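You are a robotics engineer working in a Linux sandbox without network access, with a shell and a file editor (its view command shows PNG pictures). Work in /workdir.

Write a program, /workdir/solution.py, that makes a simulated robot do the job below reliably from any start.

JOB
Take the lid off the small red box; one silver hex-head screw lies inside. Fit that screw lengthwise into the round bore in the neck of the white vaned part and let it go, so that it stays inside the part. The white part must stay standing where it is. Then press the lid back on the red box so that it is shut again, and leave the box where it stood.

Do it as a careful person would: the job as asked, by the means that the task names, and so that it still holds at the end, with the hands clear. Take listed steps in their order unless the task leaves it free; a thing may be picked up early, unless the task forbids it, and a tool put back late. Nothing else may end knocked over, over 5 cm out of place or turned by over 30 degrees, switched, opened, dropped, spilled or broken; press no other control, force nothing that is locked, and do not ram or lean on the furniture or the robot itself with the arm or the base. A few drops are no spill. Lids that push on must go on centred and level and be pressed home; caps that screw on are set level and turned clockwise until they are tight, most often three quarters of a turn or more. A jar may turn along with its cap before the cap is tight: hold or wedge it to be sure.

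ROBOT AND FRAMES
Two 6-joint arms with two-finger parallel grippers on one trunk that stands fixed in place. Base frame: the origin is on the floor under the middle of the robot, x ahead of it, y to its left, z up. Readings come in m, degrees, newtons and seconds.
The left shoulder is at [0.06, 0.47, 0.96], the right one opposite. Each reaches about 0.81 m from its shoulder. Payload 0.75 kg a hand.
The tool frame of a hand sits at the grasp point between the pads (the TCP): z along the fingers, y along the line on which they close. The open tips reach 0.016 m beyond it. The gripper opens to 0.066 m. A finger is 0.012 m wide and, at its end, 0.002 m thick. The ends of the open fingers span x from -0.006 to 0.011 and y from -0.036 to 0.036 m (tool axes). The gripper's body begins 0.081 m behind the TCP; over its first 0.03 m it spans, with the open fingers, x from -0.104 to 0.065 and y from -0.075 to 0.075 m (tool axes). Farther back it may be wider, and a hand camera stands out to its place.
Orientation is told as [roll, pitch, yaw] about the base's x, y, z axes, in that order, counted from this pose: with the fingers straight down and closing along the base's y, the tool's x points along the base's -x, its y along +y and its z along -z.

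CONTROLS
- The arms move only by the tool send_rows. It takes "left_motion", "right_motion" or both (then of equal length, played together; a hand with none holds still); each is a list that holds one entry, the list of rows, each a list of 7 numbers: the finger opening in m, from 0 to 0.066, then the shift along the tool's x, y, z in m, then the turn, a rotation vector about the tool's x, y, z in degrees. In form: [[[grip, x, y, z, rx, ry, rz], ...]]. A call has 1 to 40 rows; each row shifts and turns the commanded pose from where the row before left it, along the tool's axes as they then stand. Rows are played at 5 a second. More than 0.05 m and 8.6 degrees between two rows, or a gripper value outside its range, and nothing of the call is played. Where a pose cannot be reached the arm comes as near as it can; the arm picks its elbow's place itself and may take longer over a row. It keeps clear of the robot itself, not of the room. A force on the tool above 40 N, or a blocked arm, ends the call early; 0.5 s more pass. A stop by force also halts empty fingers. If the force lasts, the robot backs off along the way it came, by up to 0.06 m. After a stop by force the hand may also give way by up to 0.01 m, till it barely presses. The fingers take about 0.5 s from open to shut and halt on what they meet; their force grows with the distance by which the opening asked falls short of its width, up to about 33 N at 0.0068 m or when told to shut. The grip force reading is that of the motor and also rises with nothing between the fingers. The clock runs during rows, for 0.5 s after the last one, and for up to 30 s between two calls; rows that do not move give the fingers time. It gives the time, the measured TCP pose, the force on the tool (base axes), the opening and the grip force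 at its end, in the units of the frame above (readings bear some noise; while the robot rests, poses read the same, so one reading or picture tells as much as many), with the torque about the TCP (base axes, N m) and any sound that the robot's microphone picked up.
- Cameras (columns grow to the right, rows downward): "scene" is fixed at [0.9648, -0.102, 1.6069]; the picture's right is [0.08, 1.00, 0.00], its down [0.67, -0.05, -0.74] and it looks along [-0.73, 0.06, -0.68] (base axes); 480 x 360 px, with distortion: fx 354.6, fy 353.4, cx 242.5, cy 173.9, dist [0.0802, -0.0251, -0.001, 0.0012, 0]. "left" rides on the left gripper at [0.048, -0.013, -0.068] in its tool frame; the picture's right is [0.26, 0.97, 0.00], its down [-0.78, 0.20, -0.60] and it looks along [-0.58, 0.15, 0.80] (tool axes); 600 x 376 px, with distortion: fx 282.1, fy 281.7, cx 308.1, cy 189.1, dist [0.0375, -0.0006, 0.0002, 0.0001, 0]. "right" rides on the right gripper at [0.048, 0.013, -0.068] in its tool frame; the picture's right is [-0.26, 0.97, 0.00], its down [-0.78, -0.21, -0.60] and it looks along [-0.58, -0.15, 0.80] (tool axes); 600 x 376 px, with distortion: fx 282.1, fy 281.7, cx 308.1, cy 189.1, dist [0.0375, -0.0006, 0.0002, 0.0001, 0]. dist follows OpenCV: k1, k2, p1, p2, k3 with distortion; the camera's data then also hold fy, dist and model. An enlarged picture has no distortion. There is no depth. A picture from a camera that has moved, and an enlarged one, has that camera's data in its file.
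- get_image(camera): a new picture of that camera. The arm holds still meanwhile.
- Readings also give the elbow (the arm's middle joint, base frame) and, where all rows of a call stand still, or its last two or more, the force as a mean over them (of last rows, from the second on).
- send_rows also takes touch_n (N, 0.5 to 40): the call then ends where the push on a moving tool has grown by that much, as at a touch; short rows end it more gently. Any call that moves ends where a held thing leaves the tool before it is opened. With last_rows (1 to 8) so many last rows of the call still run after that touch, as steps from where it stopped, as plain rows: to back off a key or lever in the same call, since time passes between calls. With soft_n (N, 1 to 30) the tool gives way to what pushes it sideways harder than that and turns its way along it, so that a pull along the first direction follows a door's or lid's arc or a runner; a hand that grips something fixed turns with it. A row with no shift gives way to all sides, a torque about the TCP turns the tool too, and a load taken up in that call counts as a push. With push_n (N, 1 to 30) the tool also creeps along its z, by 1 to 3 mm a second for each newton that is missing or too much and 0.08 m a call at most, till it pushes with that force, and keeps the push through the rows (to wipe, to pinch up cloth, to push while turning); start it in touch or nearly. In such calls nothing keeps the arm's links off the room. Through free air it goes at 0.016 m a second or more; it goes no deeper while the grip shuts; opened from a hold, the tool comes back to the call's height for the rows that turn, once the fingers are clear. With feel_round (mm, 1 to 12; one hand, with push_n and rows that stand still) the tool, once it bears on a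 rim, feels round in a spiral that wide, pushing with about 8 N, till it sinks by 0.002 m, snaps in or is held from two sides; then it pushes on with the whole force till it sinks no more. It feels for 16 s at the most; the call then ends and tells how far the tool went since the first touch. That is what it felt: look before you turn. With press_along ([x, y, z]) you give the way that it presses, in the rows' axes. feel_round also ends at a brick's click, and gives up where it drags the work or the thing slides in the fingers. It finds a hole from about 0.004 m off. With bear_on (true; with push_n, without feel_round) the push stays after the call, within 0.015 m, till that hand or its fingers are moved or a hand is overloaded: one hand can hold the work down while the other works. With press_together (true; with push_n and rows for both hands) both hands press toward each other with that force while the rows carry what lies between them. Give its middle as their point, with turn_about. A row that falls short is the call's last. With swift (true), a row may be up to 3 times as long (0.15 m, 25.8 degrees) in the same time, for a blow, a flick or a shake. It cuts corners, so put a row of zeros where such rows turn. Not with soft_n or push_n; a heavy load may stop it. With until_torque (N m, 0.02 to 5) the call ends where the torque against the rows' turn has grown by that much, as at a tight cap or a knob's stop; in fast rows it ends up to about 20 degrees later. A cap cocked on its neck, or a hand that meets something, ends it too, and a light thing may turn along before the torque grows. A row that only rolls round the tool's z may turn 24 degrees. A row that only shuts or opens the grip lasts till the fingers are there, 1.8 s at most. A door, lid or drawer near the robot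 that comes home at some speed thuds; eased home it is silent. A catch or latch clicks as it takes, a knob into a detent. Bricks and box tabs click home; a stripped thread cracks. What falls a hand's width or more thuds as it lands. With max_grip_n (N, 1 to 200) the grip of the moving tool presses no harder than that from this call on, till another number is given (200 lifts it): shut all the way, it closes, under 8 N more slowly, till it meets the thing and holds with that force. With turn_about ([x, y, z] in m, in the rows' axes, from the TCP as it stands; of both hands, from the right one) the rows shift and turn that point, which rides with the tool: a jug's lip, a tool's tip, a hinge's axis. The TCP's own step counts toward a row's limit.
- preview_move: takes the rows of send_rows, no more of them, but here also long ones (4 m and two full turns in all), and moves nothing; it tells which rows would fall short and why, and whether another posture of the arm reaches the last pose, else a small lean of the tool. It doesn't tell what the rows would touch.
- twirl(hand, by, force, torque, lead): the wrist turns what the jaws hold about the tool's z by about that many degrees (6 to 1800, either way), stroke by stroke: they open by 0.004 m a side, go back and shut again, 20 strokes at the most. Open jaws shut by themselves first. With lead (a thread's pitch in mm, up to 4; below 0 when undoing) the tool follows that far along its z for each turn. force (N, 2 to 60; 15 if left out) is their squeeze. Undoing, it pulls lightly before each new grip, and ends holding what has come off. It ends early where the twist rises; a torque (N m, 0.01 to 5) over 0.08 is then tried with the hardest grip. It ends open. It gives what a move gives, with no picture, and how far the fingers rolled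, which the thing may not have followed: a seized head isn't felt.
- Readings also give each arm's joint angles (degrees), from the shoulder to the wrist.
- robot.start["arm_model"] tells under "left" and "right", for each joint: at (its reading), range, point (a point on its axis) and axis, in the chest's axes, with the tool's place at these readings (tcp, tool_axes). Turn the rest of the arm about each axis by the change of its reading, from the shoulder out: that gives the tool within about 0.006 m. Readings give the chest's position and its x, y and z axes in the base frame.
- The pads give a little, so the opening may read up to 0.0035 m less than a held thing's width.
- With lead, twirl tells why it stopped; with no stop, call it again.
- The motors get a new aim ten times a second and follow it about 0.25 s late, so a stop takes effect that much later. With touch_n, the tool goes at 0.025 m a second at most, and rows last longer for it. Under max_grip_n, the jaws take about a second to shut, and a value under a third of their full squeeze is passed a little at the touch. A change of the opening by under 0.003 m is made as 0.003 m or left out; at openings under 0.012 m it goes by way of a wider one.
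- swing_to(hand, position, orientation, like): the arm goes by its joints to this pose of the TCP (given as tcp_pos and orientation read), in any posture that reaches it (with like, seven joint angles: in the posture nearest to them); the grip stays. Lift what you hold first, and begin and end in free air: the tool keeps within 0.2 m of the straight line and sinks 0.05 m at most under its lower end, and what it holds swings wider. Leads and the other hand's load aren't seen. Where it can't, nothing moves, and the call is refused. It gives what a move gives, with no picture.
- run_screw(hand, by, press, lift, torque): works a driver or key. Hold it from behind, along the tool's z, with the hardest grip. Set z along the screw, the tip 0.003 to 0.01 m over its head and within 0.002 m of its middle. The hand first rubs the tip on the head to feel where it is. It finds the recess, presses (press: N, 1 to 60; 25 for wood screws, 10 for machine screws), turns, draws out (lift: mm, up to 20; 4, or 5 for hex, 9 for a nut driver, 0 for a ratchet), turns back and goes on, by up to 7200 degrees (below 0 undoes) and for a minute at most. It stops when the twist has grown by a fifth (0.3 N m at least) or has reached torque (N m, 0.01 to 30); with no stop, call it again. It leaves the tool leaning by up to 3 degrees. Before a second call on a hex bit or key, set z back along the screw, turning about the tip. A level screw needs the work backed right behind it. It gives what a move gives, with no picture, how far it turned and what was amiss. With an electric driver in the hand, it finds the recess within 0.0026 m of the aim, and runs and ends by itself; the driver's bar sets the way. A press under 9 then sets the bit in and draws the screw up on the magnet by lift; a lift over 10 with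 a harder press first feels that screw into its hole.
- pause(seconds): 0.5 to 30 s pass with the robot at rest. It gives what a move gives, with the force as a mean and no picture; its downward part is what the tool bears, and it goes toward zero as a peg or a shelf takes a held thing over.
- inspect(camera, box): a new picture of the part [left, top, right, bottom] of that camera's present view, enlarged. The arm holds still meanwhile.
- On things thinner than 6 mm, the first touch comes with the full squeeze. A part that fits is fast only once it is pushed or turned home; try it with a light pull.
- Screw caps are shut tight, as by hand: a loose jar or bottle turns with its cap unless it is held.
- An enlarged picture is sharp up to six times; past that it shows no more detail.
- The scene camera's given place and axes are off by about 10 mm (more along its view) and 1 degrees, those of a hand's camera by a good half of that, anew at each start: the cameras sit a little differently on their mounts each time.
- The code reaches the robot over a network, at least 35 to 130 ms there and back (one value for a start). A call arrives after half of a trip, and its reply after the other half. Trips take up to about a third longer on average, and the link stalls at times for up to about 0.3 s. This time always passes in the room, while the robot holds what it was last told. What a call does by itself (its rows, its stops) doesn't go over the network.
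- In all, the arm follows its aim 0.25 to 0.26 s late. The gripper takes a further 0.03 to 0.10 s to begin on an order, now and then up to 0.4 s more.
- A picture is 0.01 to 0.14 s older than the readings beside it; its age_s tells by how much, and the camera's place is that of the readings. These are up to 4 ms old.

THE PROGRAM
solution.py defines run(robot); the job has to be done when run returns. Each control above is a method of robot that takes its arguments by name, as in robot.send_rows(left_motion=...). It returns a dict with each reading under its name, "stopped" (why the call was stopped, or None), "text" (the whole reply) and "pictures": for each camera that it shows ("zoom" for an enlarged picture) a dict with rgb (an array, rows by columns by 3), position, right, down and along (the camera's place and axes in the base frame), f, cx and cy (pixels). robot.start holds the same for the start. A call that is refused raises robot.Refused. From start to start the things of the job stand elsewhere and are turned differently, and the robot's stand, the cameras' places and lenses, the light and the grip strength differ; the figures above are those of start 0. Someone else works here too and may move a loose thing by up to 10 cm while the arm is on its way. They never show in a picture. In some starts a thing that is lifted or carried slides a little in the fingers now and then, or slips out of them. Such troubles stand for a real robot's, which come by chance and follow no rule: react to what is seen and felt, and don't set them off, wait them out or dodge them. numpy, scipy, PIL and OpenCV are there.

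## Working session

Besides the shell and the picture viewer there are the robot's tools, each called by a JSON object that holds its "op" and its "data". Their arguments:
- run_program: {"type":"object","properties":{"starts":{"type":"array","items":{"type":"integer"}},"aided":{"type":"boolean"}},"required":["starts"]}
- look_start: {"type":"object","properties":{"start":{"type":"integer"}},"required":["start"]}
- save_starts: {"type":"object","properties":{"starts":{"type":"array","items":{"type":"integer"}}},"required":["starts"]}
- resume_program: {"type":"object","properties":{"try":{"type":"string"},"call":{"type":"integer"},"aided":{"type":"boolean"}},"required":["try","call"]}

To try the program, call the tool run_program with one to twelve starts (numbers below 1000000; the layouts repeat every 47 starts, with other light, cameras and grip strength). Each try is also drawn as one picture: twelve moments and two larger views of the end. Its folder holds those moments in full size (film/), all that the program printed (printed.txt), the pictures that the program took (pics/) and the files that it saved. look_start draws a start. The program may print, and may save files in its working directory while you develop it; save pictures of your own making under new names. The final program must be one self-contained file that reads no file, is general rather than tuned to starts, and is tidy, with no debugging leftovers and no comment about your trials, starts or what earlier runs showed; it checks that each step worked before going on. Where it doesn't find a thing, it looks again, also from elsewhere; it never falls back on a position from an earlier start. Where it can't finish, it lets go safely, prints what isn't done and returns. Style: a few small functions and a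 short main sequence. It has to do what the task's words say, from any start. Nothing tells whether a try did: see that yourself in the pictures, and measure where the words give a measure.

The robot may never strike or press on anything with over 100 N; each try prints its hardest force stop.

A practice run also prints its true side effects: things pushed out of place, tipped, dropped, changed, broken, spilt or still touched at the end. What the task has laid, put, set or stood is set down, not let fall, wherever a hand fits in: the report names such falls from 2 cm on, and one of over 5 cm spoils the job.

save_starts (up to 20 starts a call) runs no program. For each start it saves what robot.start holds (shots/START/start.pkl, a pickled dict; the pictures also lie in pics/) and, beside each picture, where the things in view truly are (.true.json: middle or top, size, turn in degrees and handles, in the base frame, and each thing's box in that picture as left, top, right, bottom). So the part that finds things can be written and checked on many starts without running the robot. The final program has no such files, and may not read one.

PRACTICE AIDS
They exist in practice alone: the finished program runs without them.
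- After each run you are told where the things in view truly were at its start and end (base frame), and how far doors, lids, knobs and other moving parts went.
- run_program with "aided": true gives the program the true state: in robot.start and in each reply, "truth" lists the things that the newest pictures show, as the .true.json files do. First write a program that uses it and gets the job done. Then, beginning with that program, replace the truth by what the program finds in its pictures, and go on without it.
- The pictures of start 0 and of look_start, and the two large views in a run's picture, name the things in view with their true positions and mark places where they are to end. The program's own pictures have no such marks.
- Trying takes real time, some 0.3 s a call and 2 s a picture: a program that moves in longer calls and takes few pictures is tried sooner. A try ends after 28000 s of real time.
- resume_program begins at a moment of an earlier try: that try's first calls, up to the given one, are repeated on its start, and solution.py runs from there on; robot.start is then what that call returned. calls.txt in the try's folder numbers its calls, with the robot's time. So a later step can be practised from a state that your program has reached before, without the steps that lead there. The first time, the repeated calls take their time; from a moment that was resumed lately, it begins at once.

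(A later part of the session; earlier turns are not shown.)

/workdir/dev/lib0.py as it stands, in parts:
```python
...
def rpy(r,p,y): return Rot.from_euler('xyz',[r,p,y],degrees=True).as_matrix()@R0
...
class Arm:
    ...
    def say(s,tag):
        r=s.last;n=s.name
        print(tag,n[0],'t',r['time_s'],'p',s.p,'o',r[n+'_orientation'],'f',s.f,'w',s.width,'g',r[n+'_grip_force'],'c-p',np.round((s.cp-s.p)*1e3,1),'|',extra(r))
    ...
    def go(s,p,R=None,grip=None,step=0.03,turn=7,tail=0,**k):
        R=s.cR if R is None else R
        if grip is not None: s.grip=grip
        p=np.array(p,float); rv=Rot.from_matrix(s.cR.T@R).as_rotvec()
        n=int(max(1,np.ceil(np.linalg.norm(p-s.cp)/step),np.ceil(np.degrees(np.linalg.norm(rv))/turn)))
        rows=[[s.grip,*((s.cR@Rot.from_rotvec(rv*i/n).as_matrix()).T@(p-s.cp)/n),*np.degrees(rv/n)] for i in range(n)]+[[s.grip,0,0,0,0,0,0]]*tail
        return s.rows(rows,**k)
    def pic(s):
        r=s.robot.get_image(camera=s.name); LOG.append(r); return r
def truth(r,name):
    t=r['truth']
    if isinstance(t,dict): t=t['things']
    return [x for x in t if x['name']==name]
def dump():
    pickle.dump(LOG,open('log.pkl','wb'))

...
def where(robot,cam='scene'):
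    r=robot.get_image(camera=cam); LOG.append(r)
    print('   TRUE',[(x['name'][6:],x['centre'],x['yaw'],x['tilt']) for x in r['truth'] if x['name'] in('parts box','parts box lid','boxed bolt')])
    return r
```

{"op": "run_program", "data": {"starts": [1], "aided": true}}

```text
start 1: the program ran to its end; ended at 17 s after 21 calls; force stops 0; side effects: none; picture: runs/005_start1/film.png
truly, at the start (base frame, m): parts box middle [0.38, -0.11, 0.802], turned -90.0 degrees; calibration master middle [0.433, 0.131, 0.86], turned 160.0 degrees; parts box lid middle [0.38, -0.11, 0.835], turned -90.0 degrees; wing nut middle [0.32, 0.24, 0.79], turned -90.0 degrees; swirler casting middle [0.56, -0.135, 0.86], turned 170.0 degrees; swirler casting middle [0.57, 0.005, 0.86], turned -170.0 degrees
truly, at the end (base frame, m): parts box middle [0.378, -0.126, 0.802], turned -84.0 degrees; calibration master middle [0.433, 0.131, 0.86], turned 160.0 degrees; parts box lid middle [0.378, -0.126, 0.835], turned -84.0 degrees; swirler casting middle [0.56, -0.135, 0.86], turned 170.0 degrees; swirler casting middle [0.57, 0.005, 0.86], turned -170.0 degrees; wing nut middle [0.32, 0.24, 0.79], turned -90.0 degrees; blue component rack middle [0.735, -0.185, 0.83], turned -90.0 degrees
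pre l t 4.7 p [ 0.3097 -0.0194  0.9732] o [-0.3, -50.8, -44.3] f [ 1.4 -3.3  6.3] w 0.066 g 0.1 c-p [-2.7 -0.1 -7.9] | 
pre l t 6.4 p [ 0.3092 -0.0239  0.8248] o [-0.8, -50.8, -44.4] f [ 0.7 -1.5  4.8] w 0.066 g 0.1 c-p [-2.2  4.4 -9.5] | 
at l t 8.2 p [ 0.3484 -0.0609  0.8194] o [0.3, -50.3, -45.2] f [-7.5 13.6  5.3] w 0.066 g 0.0 c-p [ 1.  -1.  -4.1] | 
   TRUE [('box', [0.382, -0.114, 0.802], -91.0, 0), ('box lid', [0.382, -0.114, 0.835], -91.0, 0)]
close l t 9.7 p [ 0.3495 -0.0621  0.8199] o [0.0, -50.2, -44.9] f [-5.6 10.6  6.8] w 0.05 g 0.0 c-p [-0.1  0.2 -4.6] | 
   TRUE [('box', [0.38, -0.12, 0.802], -88.0, 0), ('box lid', [0.38, -0.12, 0.835], -88.0, 0)]
close l t 10.9 p [ 0.3496 -0.0623  0.8198] o [-0.2, -50.1, -44.7] f [-5.1 11.6  7.3] w 0.0439 g 0.1 c-p [-0.2  0.4 -4.5] | 
   TRUE [('box', [0.38, -0.121, 0.802], -87.0, 0), ('box lid', [0.38, -0.121, 0.835], -87.0, 0)]
close l t 12.3 p [ 0.3497 -0.0629  0.8198] o [0.3, -50.4, -45.5] f [-3.4  6.1  4.5] w 0.0401 g 0.1 c-p [-0.3  1.  -4.5] | 
   TRUE [('box', [0.38, -0.123, 0.802], -86.0, 0), ('box lid', [0.38, -0.123, 0.835], -86.0, 0)]
close l t 13.8 p [ 0.3498 -0.063   0.8198] o [0.3, -50.4, -45.4] f [-4.1  5.8  4.5] w 0.036 g 0.0 c-p [-0.4  1.1 -4.5] | 
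   TRUE [('box', [0.379, -0.124, 0.802], -85.0, 0), ('box lid', [0.379, -0.124, 0.835], -85.0, 0)]
close l t 15.0 p [ 0.3499 -0.0631  0.8198] o [0.2, -50.4, -45.3] f [-3.   5.3  5.5] w 0.0299 g 0.1 c-p [-0.5  1.2 -4.5] | 
   TRUE [('box', [0.378, -0.126, 0.802], -84.0, 0), ('box lid', [0.378, -0.126, 0.835], -84.0, 0)]
lift l t 16.6 p [ 0.3482 -0.0595  0.8179] o [1.0, -48.7, -45.9] f [  4.7 -11.1 -10.5] w 0.0299 g 0.1 c-p [ 1.2 -2.4 17.4] | 
   TRUE [('box', [0.378, -0.126, 0.802], -84.0, 0), ('box lid', [0.378, -0.126, 0.835], -84.0, 0)]
```

```bash
cd /workdir; cat > dev/mont.py <<'EOF'
import sys,glob,cv2,numpy as np
# usage: mont.py cols scale files...
cols=int(sys.argv[1]); sc=float(sys.argv[2]); fs=sys.argv[3:]
ims=[]
for f in fs:
    im=cv2.imread(f); c=np.zeros((376,600,3),np.uint8)
    k=min(600/im.shape[1],376/im.shape[0],1); im=cv2.resize(im,None,fx=k,fy=k,interpolation=cv2.INTER_AREA)
    c[:im.shape[0],:im.shape[1]]=im[:376,:600]
    cv2.putText(c,'/'.join(f.split('/')[-3:]).replace('pics/','')[:-4],(5,18),0,0.55,(0,255,255),1); ims.append(cv2.resize(c,None,fx=sc,fy=sc,interpolation=cv2.INTER_AREA if sc<1 else cv2.INTER_CUBIC))
while len(ims)%cols: ims.append(ims[0]*0)
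cv2.imwrite('/workdir/dev/v.png',np.vstack([np.hstack(ims[i:i+cols]) for i in range(0,len(ims),cols)]))
EOF
ls runs/005_start1/pics/*.png; python3 dev/mont.py 3 0.8 $(ls runs/005_start1/pics/*.png | tail -11 | sed -n '1,6p;9,11p')
```

```text
runs/005_start1/pics/000_left.png
runs/005_start1/pics/000_right.png
runs/005_start1/pics/000_scene.png
runs/005_start1/pics/003_left.png
runs/005_start1/pics/006_left.png
runs/005_start1/pics/008_left.png
runs/005_start1/pics/009_scene.png
runs/005_start1/pics/011_left.png
runs/005_start1/pics/013_left.png
runs/005_start1/pics/015_left.png
runs/005_start1/pics/018_left.png
runs/005_start1/pics/020_left.png
runs/005_start1/pics/022_scene.png
runs/005_start1/pics/023_left.png
```

View /workdir/dev/v.png

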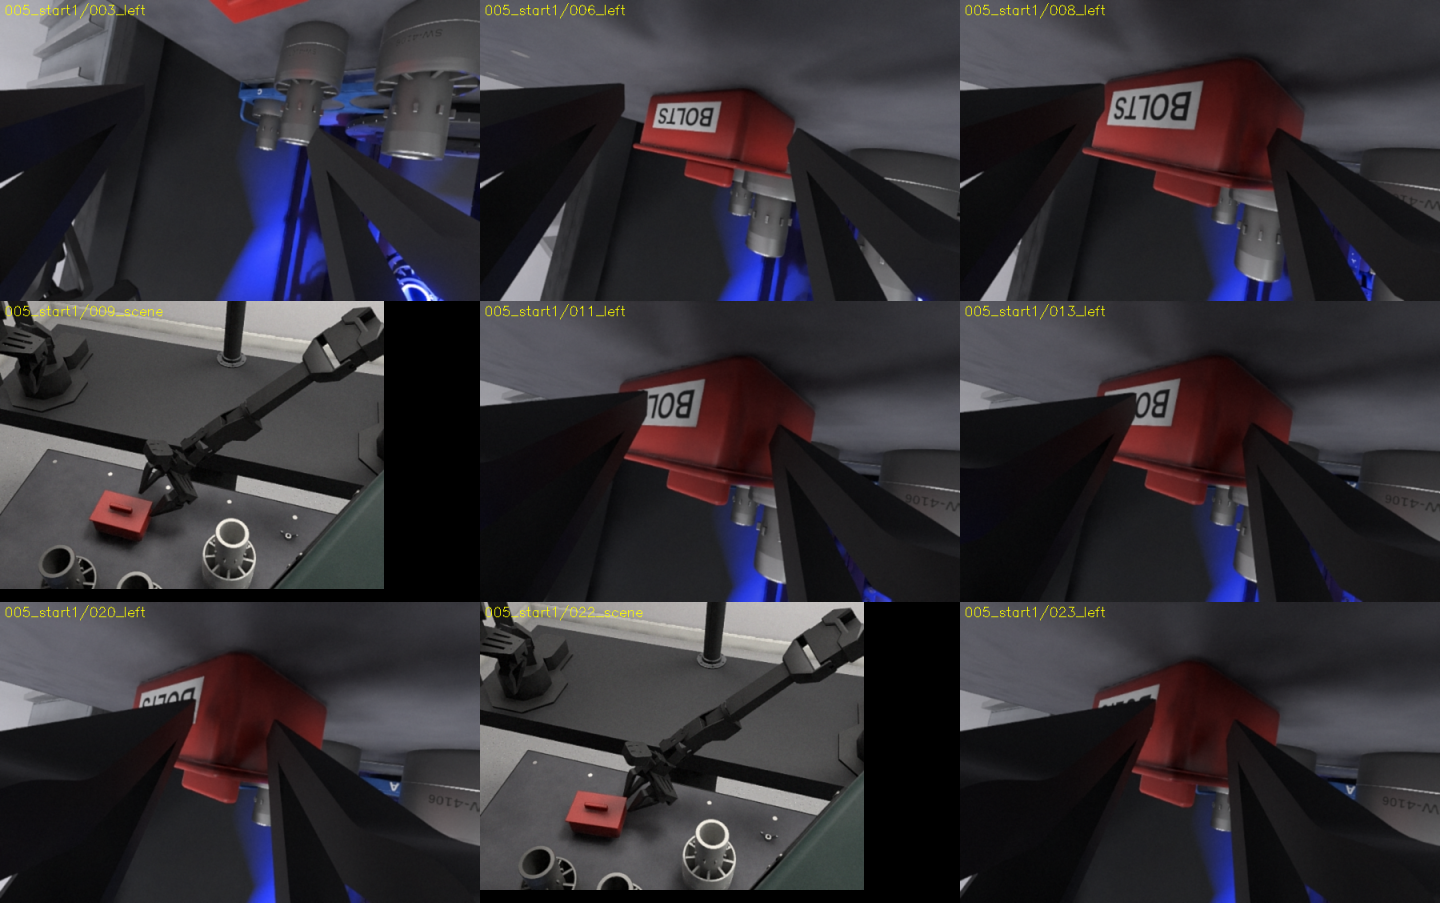

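```bash
cd /workdir; cat > dev/e3.py <<'EOF'
def run(robot):
    a=Arm(robot,'right'); b=Arm(robot,'left')
    c=np.array(truth(robot.start,'parts box lid')[0]['centre'])
    Ra=rpy(0,25,-90)
    a.go(c+[0,-0.05,0.2],rpy(0,0,0)); a.go(c+[0,-0.05,0.2],Ra); a.say('above'); print(a.last['right_joint angles']); a.pic()
    g=c+[0,0.01,-0.005]-Ra[:,2]*0.016
    a.go(g-Ra[:,2]*0.06,grip=0.04); a.say('above'); a.pic()
    a.go(g+Ra[:,2]*0.01,step=0.005,touch_n=4); a.say('down'); a.pic()
    a.go(a.cp,grip=0); a.say('shut'); a.pic(); where(robot)
    corner=np.array([c[0]-0.0375,c[1]+0.055,0.800])
    Rb=rpy(0,-50,-45); d=np.array([0.707,-0.707,0])
    tip=corner+d*0.022+np.array([1,1,0])*0.009
    tcp=tip-Rb[:,2]*0.016
    b.go(tcp-d*0.06+[0,0,0.15],Rb); b.say('pre')
    b.go(tcp-d*0.06); b.say('pre'); b.pic()
    b.go(tcp,step=0.01); b.say('at'); b.pic(); where(robot)
    b.go(b.cp,grip=0,tail=2); b.say('close'); where(robot,'left')
    for i in range(8):
        a.go(a.cp+[0,0,0.006],step=0.003); a.say('lift'); print('   left',a.last['left_tcp_pos'],a.last['left_contact_force'],a.last['left_width']); where(robot,'left')
    where(robot); a.pic()
    dump()
EOF
cat dev/lib0.py dev/e3.py > solution.py
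```

```text
(no output)
```

{"op": "run_program", "data": {"starts": [1], "aided": true}}

```text
start 1: the program ran to its end; ended at 28 s after 36 calls; force stops 0; side effects: none; picture: runs/006_start1/film.png
truly, at the start (base frame, m): parts box middle [0.38, -0.11, 0.802], turned -90.0 degrees; calibration master middle [0.433, 0.131, 0.86], turned 160.0 degrees; parts box lid middle [0.38, -0.11, 0.835], turned -90.0 degrees; wing nut middle [0.32, 0.24, 0.79], turned -90.0 degrees; swirler casting middle [0.56, -0.135, 0.86], turned 170.0 degrees; swirler casting middle [0.57, 0.005, 0.86], turned -170.0 degrees
truly, at the end (base frame, m): parts box middle [0.394, -0.136, 0.802], turned -93.0 degrees; calibration master middle [0.433, 0.131, 0.86], turned 160.0 degrees; parts box lid middle [0.394, -0.136, 0.835], turned -93.0 degrees; swirler casting middle [0.56, -0.135, 0.86], turned 170.0 degrees; swirler casting middle [0.57, 0.005, 0.86], turned -170.0 degrees; wing nut middle [0.32, 0.24, 0.79], turned -90.0 degrees; blue component rack middle [0.735, -0.185, 0.83], turned -90.0 degrees
5], -90.0, 0)]
close l t 18.4 p [ 0.3577 -0.0523  0.8136] o [0.2, -50.1, -44.9] f [-4.3  8.8  4.6] w 0.0 g 20.3 c-p [ 0.7 -0.6 -3.3] | 
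   TRUE [('box', [0.394, -0.136, 0.802], -93.0, 0), ('box lid', [0.394, -0.136, 0.835], -93.0, 0)]
lift r t 19.6 p [ 0.378  -0.1234  0.8709] o [-1.1, 24.5, -90.4] f [ 0.7 -0.5 -5.7] w 0.0 g 20.5 c-p [2.2 3.9 6.4] | 
   left [0.3578, -0.0525, 0.8137] [-4.2, 8.2, 3.3] 0.0
   TRUE [('box', [0.394, -0.136, 0.802], -93.0, 0), ('box lid', [0.394, -0.136, 0.835], -93.0, 0)]
lift r t 20.8 p [ 0.3766 -0.1239  0.8734] o [-1.5, 24.2, -90.4] f [-0.2 -0.3 -8.6] w 0.0 g 20.8 c-p [3.6 4.4 9.9] | 
   left [0.3579, -0.0527, 0.8137] [-3.7, 6.8, 4.2] 0.0
   TRUE [('box', [0.394, -0.136, 0.802], -93.0, 0), ('box lid', [0.394, -0.136, 0.835], -93.0, 0)]
lift r t 22.1 p [ 0.3775 -0.1234  0.8808] o [-1.5, 24.3, -90.5] f [ 0.1  0.9 -8.5] w 0.0 g 20.3 c-p [2.7 3.9 8.5] | 
   left [0.358, -0.0528, 0.8137] [-2.9, 7.5, 3.2] 0.0
   TRUE [('box', [0.394, -0.136, 0.802], -93.0, 0), ('box lid', [0.394, -0.136, 0.835], -93.0, 0)]
lift r t 23.3 p [ 0.3773 -0.1241  0.8871] o [-1.5, 24.2, -90.5] f [-0.3 -0.5 -8.5] w 0.0 g 20.3 c-p [2.9 4.6 8.2] | 
   left [0.3581, -0.0529, 0.8138] [-3.6, 6.4, 4.1] 0.0
   TRUE [('box', [0.394, -0.136, 0.802], -93.0, 0), ('box lid', [0.394, -0.136, 0.835], -93.0, 0)]
lift r t 24.5 p [ 0.3776 -0.1238  0.8922] o [-1.5, 24.2, -90.4] f [-0.3 -0.4 -9.4] w 0.0 g 20.3 c-p [2.6 4.3 9.1] | 
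   left [0.3582, -0.053, 0.8138] [-4.3, 6.0, 3.2] 0.0
   TRUE [('box', [0.394, -0.136, 0.802], -93.0, 0), ('box lid', [0.394, -0.136, 0.835], -93.0, 0)]
lift r t 25.7 p [ 0.3777 -0.1233  0.8986] o [-1.5, 24.2, -90.5] f [ 1.   0.7 -7.8] w 0.0 g 20.6 c-p [2.5 3.8 8.7] | 
   left [0.3582, -0.0531, 0.8138] [-3.3, 5.0, 2.9] 0.0
   TRUE [('box', [0.394, -0.136, 0.802], -93.0, 0), ('box lid', [0.394, -0.136, 0.835], -93.0, 0)]
lift r t 27.0 p [ 0.378  -0.1226  0.9043] o [-1.5, 24.2, -90.6] f [ 0.   0.4 -8.9] w 0.0 g 20.5 c-p [2.2 3.1 9. ] | 
   left [0.3583, -0.0531, 0.8137] [-1.3, 4.0, 2.8] 0.0
   TRUE [('box', [0.394, -0.136, 0.802], -93.0, 0), ('box lid', [0.394, -0.136, 0.835], -93.0, 0)]
lift r t 28.2 p [ 0.3779 -0.1229  0.9104] o [-1.6, 24.2, -90.6] f [ 0.6  0.5 -8.2] w 0.0 g 20.4 c-p [2.3 3.4 8.9] | 
   left [0.3583, -0.0532, 0.8136] [-2.8, 4.6, 2.9] 0.0
   TRUE [('box', [0.394, -0.136, 0.802], -93.0, 0), ('box lid', [0.394, -0.136, 0.835], -93.0, 0)]
   TRUE [('box', [0.394, -0.136, 0.802], -93.0, 0), ('box lid', [0.394, -0.136, 0.835], -93.0, 0)]
```

```bash
cd /workdir; cat > dev/e4.py <<'EOF'
def run(robot):
    c=np.array(truth(robot.start,'parts box lid')[0]['centre'])
    rng=np.random.default_rng(1); D=[]
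    for name,az in(('right',48),('left',-55)):
        a=Arm(robot,name)
        home=a.p.copy()
        if name=='right':
            b=Arm(robot,'left'); b.go([0.28,0.3,1.12])
        else:
            a=b; home=b.cp
        def rec(pic):
            D.append(dict(arm=name,cp=a.cp.copy(),cR=a.cR.copy(),r=a.last,pic=a.pic()['pictures'][name] if pic else None))
        views=[(0,0,0.12),(0,45,0.12),(0,90,0.15),(-25,50,0.08),(-25,50,0.15),(15,0,0.1),(-40,40,0.08)] if name=='right' else [(-20,-55,0.15),(-35,-55,0.1),(-45,-60,0.08),(-50,-45,0.06),(-30,-70,0.12)]
        for pitch,yaw,dist in views:
            R=rpy(0,pitch,yaw)
            # put box 15 deg above the optical axis
            cam=np.array([0.048,0,-0.068]); ray=np.array([-0.36,0,0.93])
            p=c-R@(cam+ray*(dist+0.09))
            a.go(p,R); rec(1)
            for k in range(5):
                a.go(p+rng.normal(size=3)*[0.012,0.012,0.008],R@Rot.from_rotvec(rng.normal(size=3)*2,degrees=True).as_matrix()); rec(k in(1,4))
        a.go([0.33,-0.2 if name=='right' else 0.2,1.05],rpy(0,0,0))
        for g in (0.066,0.04,0.02,0.0):
            a.go(a.cp,grip=g,tail=2); rec(1)
            D[-1]['zoom']=robot.inspect(camera=name,box=[150,60,450,248])['pictures']['zoom']
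        a.go([0.3,-0.35 if name=='right' else 0.35,1.1],grip=0.066)
    pickle.dump((robot.start,D),open('data.pkl','wb'))
EOF
cat dev/lib0.py dev/e4.py > solution.py
```

```text
(no output)
```

{"op": "run_program", "data": {"starts": [1,48], "aided": true}}

```text
start 1: the program ran to its end; ended at 97 s after 137 calls; force stops 0; side effects: none; picture: runs/007_start1/film.png
truly, at the start (base frame, m): parts box middle [0.38, -0.11, 0.802], turned -90.0 degrees; calibration master middle [0.433, 0.131, 0.86], turned 160.0 degrees; parts box lid middle [0.38, -0.11, 0.835], turned -90.0 degrees; wing nut middle [0.32, 0.24, 0.79], turned -90.0 degrees; swirler casting middle [0.56, -0.135, 0.86], turned 170.0 degrees; swirler casting middle [0.57, 0.005, 0.86], turned -170.0 degrees
truly, at the end (base frame, m): parts box middle [0.38, -0.11, 0.802], turned -90.0 degrees; calibration master middle [0.433, 0.131, 0.86], turned 160.0 degrees; wing nut middle [0.32, 0.24, 0.79], turned -90.0 degrees; parts box lid middle [0.38, -0.11, 0.835], turned -90.0 degrees; black scanner lead middle [0.662, 0.497, 0.937]; swirler casting middle [0.56, -0.135, 0.86], turned 170.0 degrees; spray can button middle [0.555, 0.665, 0.927], slid to -0.0 (shut 0.0, open 0.004); scanner box middle [0.705, 0.291, 1.23], turned -120.0 degrees
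truly, parts that move: spray can button slides from 0 (shut) to 4 (open) mm: -0 at the start, -0 to -0 on the way, -0 at the end

start 48: the program ran to its end; ended at 110 s after 137 calls; force stops 0; side effects: none; picture: runs/007_start48/film.png
truly, at the start (base frame, m): parts box middle [0.38, -0.11, 0.802], turned -90.0 degrees; calibration master middle [0.433, 0.131, 0.86], turned 160.0 degrees; parts box lid middle [0.38, -0.11, 0.835], turned -90.0 degrees; wing nut middle [0.32, 0.24, 0.79], turned -90.0 degrees; swirler casting middle [0.56, -0.135, 0.86], turned 170.0 degrees; swirler casting middle [0.57, 0.005, 0.86], turned -170.0 degrees
truly, at the end (base frame, m): parts box middle [0.38, -0.11, 0.802], turned -90.0 degrees; calibration master middle [0.433, 0.131, 0.86], turned 160.0 degrees; wing nut middle [0.32, 0.24, 0.79], turned -90.0 degrees; parts box lid middle [0.38, -0.11, 0.835], turned -90.0 degrees; swirler casting middle [0.56, -0.135, 0.86], turned 170.0 degrees; black scanner lead middle [0.662, 0.497, 0.937]; spray can button middle [0.555, 0.665, 0.927], slid to -0.0 (shut 0.0, open 0.004); scanner box middle [0.705, 0.291, 1.23], turned -120.0 degrees
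truly, parts that move: spray can button slides from 0 (shut) to 4 (open) mm: -0 at the start, -0 to -0 on the way, -0 at the end
```

```bash
cd /workdir; cat > dev/kin.py <<'EOF'
import numpy as np
from scipy.spatial.transform import Rotation as Rot
R0=np.diag([-1.,1,-1])
def rpy(r,p,y): return Rot.from_euler('xyz',[r,p,y],degrees=True).as_matrix()@R0
def rv(v): return Rot.from_rotvec(v).as_matrix()
J=[0,1,3,4,5,6]
class Kin:
    def __init__(s,start,name):
        m=start['arm_model'][name]; o=np.array(start['chest position'])
        s.q0=np.radians(np.array(m['at'])[J]); s.pt=np.array(m['point'])[J]+o; s.ax=np.array(m['axis'])[J]; s.ax/=np.linalg.norm(s.ax,axis=1)[:,None]
        s.tcp=np.array(m['tcp'])+o; s.R=Rot.from_matrix(np.array(m['tool_axes']).T).as_matrix(); s.lim=np.radians(np.array(m['range'])[J])
    def fk(s,q,jac=False):
        R=np.eye(3); t=np.zeros(3); P=[];A=[]
        for i in range(6):
            P.append(R@s.pt[i]+t); A.append(R@s.ax[i])
            Ri=rv(s.ax[i]*(q[i]-s.q0[i])); t=t+R@(s.pt[i]-Ri@s.pt[i]); R=R@Ri
        p=R@s.tcp+t
        if jac: 
            P=np.array(P);A=np.array(A); return p,R@s.R,np.vstack([np.cross(A,p-P).T,A.T]),P
        return p,R@s.R
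    def ik(s,p,R,q):
        q=q.copy()
        for _ in range(60):
            pp,RR,Jm,_=s.fk(q,True); e=np.r_[p-pp,Rot.from_matrix(R@RR.T).as_rotvec()]
            if np.abs(e).max()<1e-6: break
            d=np.linalg.solve(Jm.T@Jm+1e-6*np.eye(6),Jm.T@e); q+=d*min(1,0.3/np.abs(d).max())
        return q
EOF
cat > dev/a1.py <<'EOF'
import sys; sys.path.insert(0,'dev')
from kin import *; import pickle
import matplotlib
EOF
python3 -c "import matplotlib" ; cat > dev/a1.py <<'EOF'
import sys; sys.path.insert(0,'dev')
from kin import *; import pickle
np.set_printoptions(precision=2,suppress=True,linewidth=200)
for run in ['007_start1','007_start48']:
    st,D=pickle.load(open(f'runs/{run}/data.pkl','rb'))
    for n in ['right','left']:
        K=Kin(st,n); prev=None; E=[];M=[];X=[]
        for d in D:
            if d['arm']!=n: continue
            r=d['r']; q=np.radians(np.array(r[n+'_joint angles'])[J]); p=np.array(r[n+'_tcp_pos']); R=rpy(*r[n+'_orientation'])
            qm=K.ik(p,R,q); qc=K.ik(d['cp'],d['cR'],qm); X.append(np.degrees(qm-q))
            if prev is not None:
                E.append(np.degrees(qc-qm)); M.append(np.degrees(qm-prev))
                if run=='007_start1' and n=='right' and len(E)<14: print('move',M[-1],'lag',E[-1])
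            prev=qm
        E=np.array(E);M=np.array(M)
        print(run,n,'ik-q max',np.abs(X).max(0))
        for j in range(6):
            up=M[:,j]>0.5; dn=M[:,j]<-0.5
            print('  j',j,'up %.2f+-%.2f  down %.2f+-%.2f  range %.2f %.2f'%(E[up,j].mean(),E[up,j].std(),E[dn,j].mean(),E[dn,j].std(),E[:,j].min(),E[:,j].max()))
EOF
python3 dev/a1.py
```

```text
move [-0.72  1.19 -1.52  2.54 -0.21 -0.09] lag [-0.26  0.45 -0.18  0.39 -0.19 -0.28]
move [ 1.74 -0.01  0.39 -2.61  0.73  2.33] lag [ 0.21 -0.38  0.63 -0.42  0.05  0.37]
move [ 0.03  0.03  2.69 -0.42 -0.74 -1.21] lag [-0.1  -1.52  1.02 -0.37 -0.69 -0.3 ]
move [-1.21 -0.15  0.27  2.63 -0.01  0.01] lag [-0.27 -1.64  0.45  0.09  0.1   0.37]
move [ 0.77 -6.66  9.94 -1.08 -4.51  0.09] lag [ 0.41 -1.64  0.81 -0.36 -0.64  0.33]
move [ -2.97   3.32  -7.4   -0.98   2.82 -48.  ] lag [-0.03  0.65 -0.49 -0.29  0.06 -0.28]
move [-1.71  2.41 -2.96 -3.69  1.78 -0.18] lag [-0.05  0.87 -0.94 -0.68  0.57  0.2 ]
move [ 0.68 -5.57  9.94  3.16 -6.56 -2.23] lag [ 0.02 -1.45  0.24 -0.07 -0.03 -0.13]
move [ 0.21  1.49 -4.01  0.12  3.22  0.17] lag [-0.01  0.66 -0.75 -0.08  0.67  0.19]
move [ 0.33  5.3  -8.66  1.87  5.01  0.06] lag [-0.06  0.46 -0.64 -0.04  0.43  0.14]
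move [-1.46 -3.62  7.04 -1.57 -5.46 -0.56] lag [-0.16 -1.78  0.49 -0.2  -0.3  -0.24]
move [ -1.39  -0.12  -5.01   0.07   6.29 -45.78] lag [-0.11 -0.19 -0.75 -0.29  0.66 -0.17]
move [-0.43  1.22 -1.74  1.18  1.61 -1.65] lag [-0.    0.68 -0.69 -0.2   0.5   0.09]
007_start1 right ik-q max [0.09 0.11 0.21 0.37 0.16 0.41]
  j 0 up 0.20+-0.13  down -0.13+-0.13  range -0.35 0.41
  j 1 up 0.62+-0.13  down -1.49+-0.35  range -2.05 0.87
  j 2 up 0.52+-0.23  down -0.55+-0.19  range -0.94 1.02
  j 3 up 0.00+-0.41  down -0.39+-0.87  range -2.04 2.39
  j 4 up 0.35+-0.18  down -0.34+-0.24  range -0.69 0.67
  j 5 up 0.37+-0.91  down -0.09+-0.34  range -2.56 1.71
007_start1 left ik-q max [0.07 0.08 0.15 0.43 0.18 0.43]
  j 0 up 0.17+-0.08  down -0.16+-0.09  range -0.31 0.34
  j 1 up 0.52+-0.19  down -1.82+-0.30  range -2.20 0.80
  j 2 up 0.67+-0.30  down -0.57+-0.27  range -1.19 1.02
  j 3 up 0.70+-0.98  down -0.18+-0.59  range -0.94 3.34
  j 4 up 0.26+-0.23  down -0.44+-0.25  range -0.90 0.60
  j 5 up 0.32+-0.38  down -0.76+-0.91  range -3.03 1.06
007_start48 right ik-q max [0.08 0.1  0.24 0.48 0.16 0.51]
  j 0 up 0.24+-0.15  down -0.11+-0.16  range -0.44 0.54
  j 1 up 0.53+-0.14  down -1.50+-0.35  range -2.24 0.75
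  j 2 up 0.50+-0.30  down -0.62+-0.25  range -1.26 1.01
  j 3 up 0.14+-0.63  down 0.01+-0.96  range -1.28 3.10
  j 4 up 0.50+-0.22  down -0.21+-0.35  range -0.80 1.08
  j 5 up 0.18+-0.98  down -0.16+-0.63  range -2.85 1.35
007_start48 left ik-q max [0.09 0.1  0.12 0.52 0.1  0.58]
  j 0 up 0.12+-0.11  down -0.15+-0.14  range -0.40 0.31
  j 1 up 0.68+-0.10  down -1.64+-0.38  range -2.13 0.82
  j 2 up 0.53+-0.32  down -0.81+-0.23  range -1.18 0.96
  j 3 up 0.70+-0.81  down -0.15+-0.36  range -0.82 2.81
  j 4 up 0.29+-0.24  down -0.50+-0.20  range -0.90 0.81
  j 5 up 0.12+-0.41  down -0.75+-0.79  range -2.82 0.85Traceback (most recent call last):
  File "<string>", line 1, in <module>
    import matplotlib
ModuleNotFoundError: No module named 'matplotlib'
```

```bash
cd /workdir; python3 - <<'EOF'
import pickle,cv2,numpy as np
st,D=pickle.load(open('runs/007_start48/data.pkl','rb'))
P=[d for d in D if d['pic'] is not None]
ims=[P[i]['pic']['rgb'][:376] for i in [0,6,9,18,25,28,31,34]]+[d['zoom']['rgb'][:376] for d in D if 'zoom' in d][::2]
ims=[cv2.resize(im,(480,300),interpolation=cv2.INTER_AREA)[:,:,::-1] for im in ims]
cv2.imwrite('dev/v.png',np.vstack([np.hstack(ims[4*r:4*r+4]) for r in range(3)]))
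EOF
```

```text
(no output)
```

View /workdir/dev/v.png

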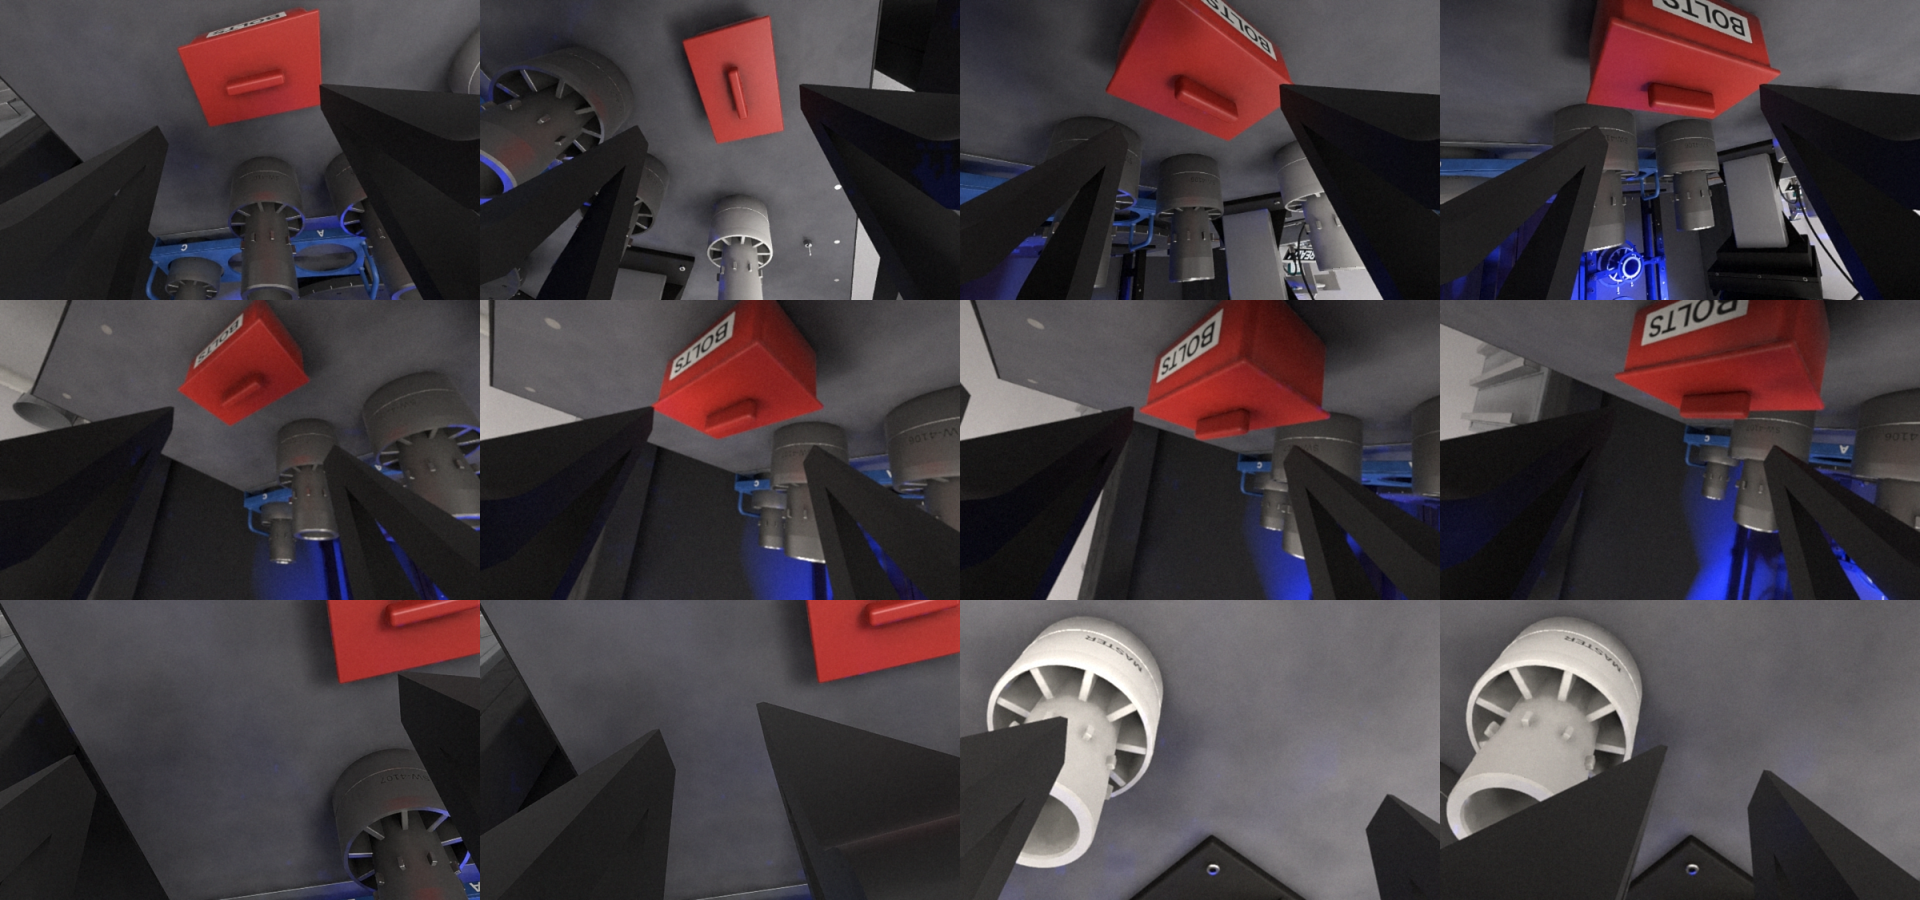

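```bash
cd /workdir; cat > dev/vis.py <<'EOF'
import numpy as np, cv2
from scipy.spatial.transform import Rotation as Rot
from scipy.optimize import least_squares
from scipy.ndimage import map_coordinates
def T(R=np.eye(3),p=(0,0,0)):
    M=np.eye(4); M[:3,:3]=R; M[:3,3]=p; return M
def expm(x): return T(Rot.from_rotvec(x[3:6]).as_matrix(),x[:3])
def logm(M): return np.r_[M[:3,3],Rot.from_matrix(M[:3,:3]).as_rotvec()]
def ap(M,P): return np.asarray(P)@M[:3,:3].T+M[:3,3]
inv=np.linalg.inv
class Pic:
    def __init__(s,d):
        s.rgb=d['rgb']; s.f=d['f']; s.K=np.array([[d['f'],0,d['cx']],[0,d.get('fy',d['f']),d['cy']],[0,0,1.]]); s.dist=np.array(d.get('dist',np.zeros(5)),float)
        s.T=T(Rot.from_matrix(np.array([d['right'],d['down'],d['along']]).T).as_matrix(),d['position'])
    def norm(s,uv): return cv2.undistortPoints(np.asarray(uv,float).reshape(-1,1,2),s.K,s.dist).reshape(-1,2)
    def proj(s,Pc): return cv2.projectPoints(np.asarray(Pc,float).reshape(-1,3),np.zeros(3),np.zeros(3),s.K,s.dist)[0].reshape(-1,2)
def redness(rgb):
    im=cv2.GaussianBlur(rgb.astype(np.float32),(0,0),0.7)
    grey=(im.max(2)<1.7*im.min(2))&(im[...,1]>25)
    gain=np.median(im[grey]/im[grey][:,1:2],axis=0) if grey.sum()>500 else np.ones(3)
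    im=im/gain.astype(np.float32)
    red=im[...,0]-im[...,1]
    mask=(red>0.36*im[...,0])&(red>14)&(im[...,0]>1.15*im[...,2])
    return red,cv2.morphologyEx(mask.astype(np.uint8),cv2.MORPH_OPEN,np.ones((3,3),np.uint8))
def red_outline(pic):
    red,mask=redness(pic.rgb)
    cs,_=cv2.findContours(mask,cv2.RETR_EXTERNAL,cv2.CHAIN_APPROX_NONE)
    c=max(cs,key=cv2.contourArea)[:,0].astype(float)
    t=np.roll(c,-3,0)-np.roll(c,3,0); n=np.c_[-t[:,1],t[:,0]]; n/=np.linalg.norm(n,axis=1)[:,None]+1e-9
    h,w=red.shape; ok=(c[:,0]>4)&(c[:,1]>4)&(c[:,0]<w-5)&(c[:,1]<h-5); c,n=c[ok][::2],n[ok][::2]
    s=np.arange(-3,3.01,0.25); P=c[:,None]+n[:,None]*s[None,:,None]
    v=map_coordinates(red,[P[...,1],P[...,0]],order=1)
    fr=np.clip((v-v[:,-1:])/(v[:,:1]-v[:,-1:]+1e-6),0,1).mean(1)
    return c+n*(fr*6.25-3.125)[:,None],n
def slab(a,b,r,z,n=4):
    t=np.linspace(0,np.pi/2,n) if r>0 else np.zeros(1)
    q=np.c_[a-r+r*np.cos(t),b-r+r*np.sin(t)]
    q=np.vstack([q*s for s in([1,1],[-1,1],[-1,-1],[1,-1])]); return np.c_[q,np.full(len(q),z)]
def sdist(pts,parts,M):
    out=[]
    for P in parts:
        Q=ap(M,P); q=Q[:,:2]/np.maximum(Q[:,2:],0.005)
        h=q[cv2.convexHull(q.astype(np.float32),returnPoints=False)[:,0]]
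        e=np.roll(h,-1,0)-h; n=np.c_[e[:,1],-e[:,0]]; n/=np.linalg.norm(n,axis=1)[:,None]+1e-12
        out.append((pts@n.T-(h*n).sum(1)).max(1))
    return np.min(out,0)
def model(g):
    # frame: origin on the table under the middle, x = short axis, y = long axis
    a,b,r,da,th,rl,hl,hh,rb=g
    body=np.vstack([slab(b-da-rb*.6,a-da-rb*.6,r,0.0),slab(b-da,a-da,r,rb),slab(b,a,r,0.045)])
    lid=np.vstack([slab(.0395,.057,rl,.045),slab(.0395,.057,rl,.045+th)])
    hand=np.vstack([slab(.005,hl,0,.047),slab(.005,hl,.002,hh-.001),slab(.004,hl-.001,.002,hh)])
    return [body,lid,hand]
def fit(pic,pts,parts,M,scales=(20,6,2,0.8)):
    for sc in scales:
        r=least_squares(lambda x:sdist(pts,parts,M@expm(x*[1,1,1,10,10,10]*1e-3))*pic.f,np.zeros(6),loss='cauchy',f_scale=sc,diff_step=None,x_scale=1,max_nfev=25,jac='2-point')
        M=M@expm(r.x*[1,1,1,10,10,10]*1e-3)
    return M,r.fun
def draw(pic,parts,M,pts=None,sc=1):
    im=np.ascontiguousarray(cv2.resize(pic.rgb[:,:,::-1],None,fx=sc,fy=sc,interpolation=cv2.INTER_CUBIC))
    for P in parts:
        q=(pic.proj(ap(M,P))+.5)*sc-.5; h=cv2.convexHull((q*16).astype(np.int32)); cv2.polylines(im,[h],True,(0,255,0),1,cv2.LINE_AA,4)
    if pts is not None:
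        for p in pts: cv2.circle(im,tuple(((p+.5)*sc).astype(int).tolist()),0,(255,255,0),-1)
    return im
EOF
cat > dev/a2.py <<'EOF'
import sys; sys.path.insert(0,'dev')
from vis import *; import pickle
np.set_printoptions(precision=2,suppress=True,linewidth=200)
g=np.array([.055,.0375,.006,0.0,.003,.001,.022,.065,.003]); W=T(p=[.38,-.11,.78]); V=[]
for run in ['007_start1','007_start48']:
    st,D=pickle.load(open(f'runs/{run}/data.pkl','rb'))
    for i,d in enumerate(D):
        if d['pic'] is None or 'zoom' in d: continue
        pic=Pic(d['pic']); uv,_=red_outline(pic); pts=pic.norm(uv); M=inv(pic.T)@W
        # coarse: centroid shift
        Q=ap(M,np.vstack(model(g))); q=Q[:,:2]/Q[:,2:]; 
        M,res=fit(pic,pts,model(g),M)
        V.append([run,i,d,pic,uv,pts,M,res])
for it in range(4):
    good=[v for v in V if (np.abs(v[7])<1).mean()>0.55]
    def f(x):
        parts=model(g+x[:9]*1e-3)
        return np.concatenate([sdist(v[5],parts,v[6]@expm(x[9+6*k:15+6*k]*[1,1,1,10,10,10]*1e-3))*v[3].f for k,v in enumerate(good)])
    from scipy.sparse import lil_matrix
    S=lil_matrix((sum(len(v[5]) for v in good),9+6*len(good))); o=0
    for k,v in enumerate(good): S[o:o+len(v[5]),:9]=1; S[o:o+len(v[5]),9+6*k:15+6*k]=1; o+=len(v[5])
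    r=least_squares(f,np.zeros(S.shape[1]),jac_sparsity=S,loss='cauchy',f_scale=0.5,max_nfev=12)
    g=g+r.x[:9]*1e-3; print(len(good),len(V),g*1e3,np.median(np.abs(r.fun)))
    for k,v in enumerate(good): v[6]=v[6]@expm(r.x[9+6*k:15+6*k]*[1,1,1,10,10,10]*1e-3)
    for v in V: v[6],v[7]=fit(v[3],v[5],model(g),v[6],(3,0.8))
for v in V[::3]:
    E=W@inv(v[6])@inv(v[3].T); C=W@inv(v[6])
    print(v[0],v[2]['arm'],v[2]['r'][v[2]['arm']+'_orientation'],'inl %.2f'%(np.abs(v[7])<1).mean(),'dpos',(C[:3,3]-v[3].T[:3,3])*1e3,'drot',np.degrees(logm(E)[3:]))
pickle.dump((g,V),open('dev/V.pkl','wb'))
ims=[draw(v[3],model(g),v[6],v[4])[:250,100:580] for v in V[::6]][:12]
cv2.imwrite('dev/v.png',np.vstack([np.hstack(ims[3*r:3*r+3]) for r in range(4)]))
EOF
time python3 dev/a2.py
```

```text
59 72 [55.14 37.48  6.17  0.21  3.06  1.03 22.06 64.71  2.46] 0.24874437821085604
59 72 [55.22 37.46  6.21  0.33  3.09  1.06 22.12 64.52  2.11] 0.23208313037423506
59 72 [55.22 37.41  6.21  0.34  3.1   1.08 22.19 64.4   1.92] 0.21738917628524906
59 72 [55.22 37.4   6.19  0.36  3.1   1.07 22.26 64.3   1.77] 0.2092350118496878
007_start1 right [0.4, -0.1, 0.2] inl 0.65 dpos [ 22.82 -11.3   16.84] drot [0.88 5.7  2.09]
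007_start1 right [0.3, -0.2, 44.7] inl 0.82 dpos [12.31  4.02 12.38] drot [-3.27  2.48  0.54]
007_start1 right [0.4, 0.0, 89.9] inl 0.82 dpos [ 8.31  4.58 10.81] drot [-3.67 -0.    0.61]
007_start1 right [0.3, -23.8, 50.2] inl 0.52 dpos [-50.51   3.03 -11.56] drot [ -4.09 -13.11  -0.98]
007_start1 right [0.2, -24.5, 50.1] inl 0.77 dpos [-3.34 -7.54  3.64] drot [-1.36 -1.28  1.69]
007_start1 right [0.4, 14.8, 0.6] inl 0.95 dpos [-4.02 -0.84  3.53] drot [-1.54 -1.35  0.69]
007_start1 right [-0.2, -39.0, 39.6] inl 0.67 dpos [-8.34 -4.81  0.63] drot [-0.75 -0.94  1.37]
007_start1 left [0.1, -19.6, -54.4] inl 0.58 dpos [48.6  -4.74 22.99] drot [ 0.94 10.24 -1.06]
007_start1 left [0.2, -33.1, -54.8] inl 0.77 dpos [ 3.78 -3.87 -3.55] drot [-0.22 -2.17 -2.26]
007_start1 left [0.3, -43.2, -60.2] inl 0.77 dpos [ 4.78 -5.05 -4.76] drot [-0.53 -2.29 -3.15]
007_start1 left [-0.2, -50.0, -44.5] inl 0.75 dpos [ 0.05 -3.67 -2.2 ] drot [ 0.17 -1.02 -3.71]
007_start1 left [-0.2, -28.1, -69.7] inl 0.79 dpos [ 4.97 -6.07 -4.37] drot [ 0.05 -2.45 -1.63]
007_start48 right [-0.2, 0.3, 0.2] inl 0.66 dpos [24.24 -6.14  3.93] drot [0.47 4.16 2.01]
007_start48 right [0.1, -0.3, 44.9] inl 0.82 dpos [12.69 11.56  1.45] drot [-3.27  1.56  0.56]
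007_start48 right [0.5, 0.1, 89.7] inl 0.97 dpos [ 3.91 10.14 -0.56] drot [-3.22 -0.55  0.66]
007_start48 right [0.3, -23.6, 50.1] inl 0.52 dpos [-49.78  39.62 -13.  ] drot [ -8.92 -12.67  -7.76]
007_start48 right [-0.2, -24.7, 50.1] inl 0.76 dpos [-2.8   6.64 -1.06] drot [-2.15 -1.97  0.86]
007_start48 right [0.3, 14.6, 0.7] inl 0.93 dpos [ 0.78  5.88 -8.68] drot [-2.47 -1.88  0.51]
007_start48 right [-0.4, -39.0, 39.9] inl 0.20 dpos [-61.49  78.94 -50.36] drot [  0.22 -18.13 -26.8 ]
007_start48 left [0.0, -19.8, -54.6] inl 0.78 dpos [-9.95 -5.5  -5.37] drot [ 0.6  -2.68 -1.26]
007_start48 left [0.1, -33.1, -54.9] inl 0.70 dpos [-8.25 -5.3  -7.6 ] drot [-0.02 -2.4  -2.5 ]
007_start48 left [-0.1, -43.0, -59.7] inl 0.96 dpos [-9.1  -6.85 -7.2 ] drot [-0.   -2.11 -2.61]
007_start48 left [-0.6, -49.9, -44.3] inl 0.16 dpos [-40.79 -20.64 -60.  ] drot [ -8.08 -16.67   4.63]
007_start48 left [-0.4, -28.0, -69.5] inl 0.82 dpos [-9.22 -4.06 -7.44] drot [ 0.54 -2.84 -1.59]
real	0m27.155s
user	0m31.115s
sys	0m0.473s
```

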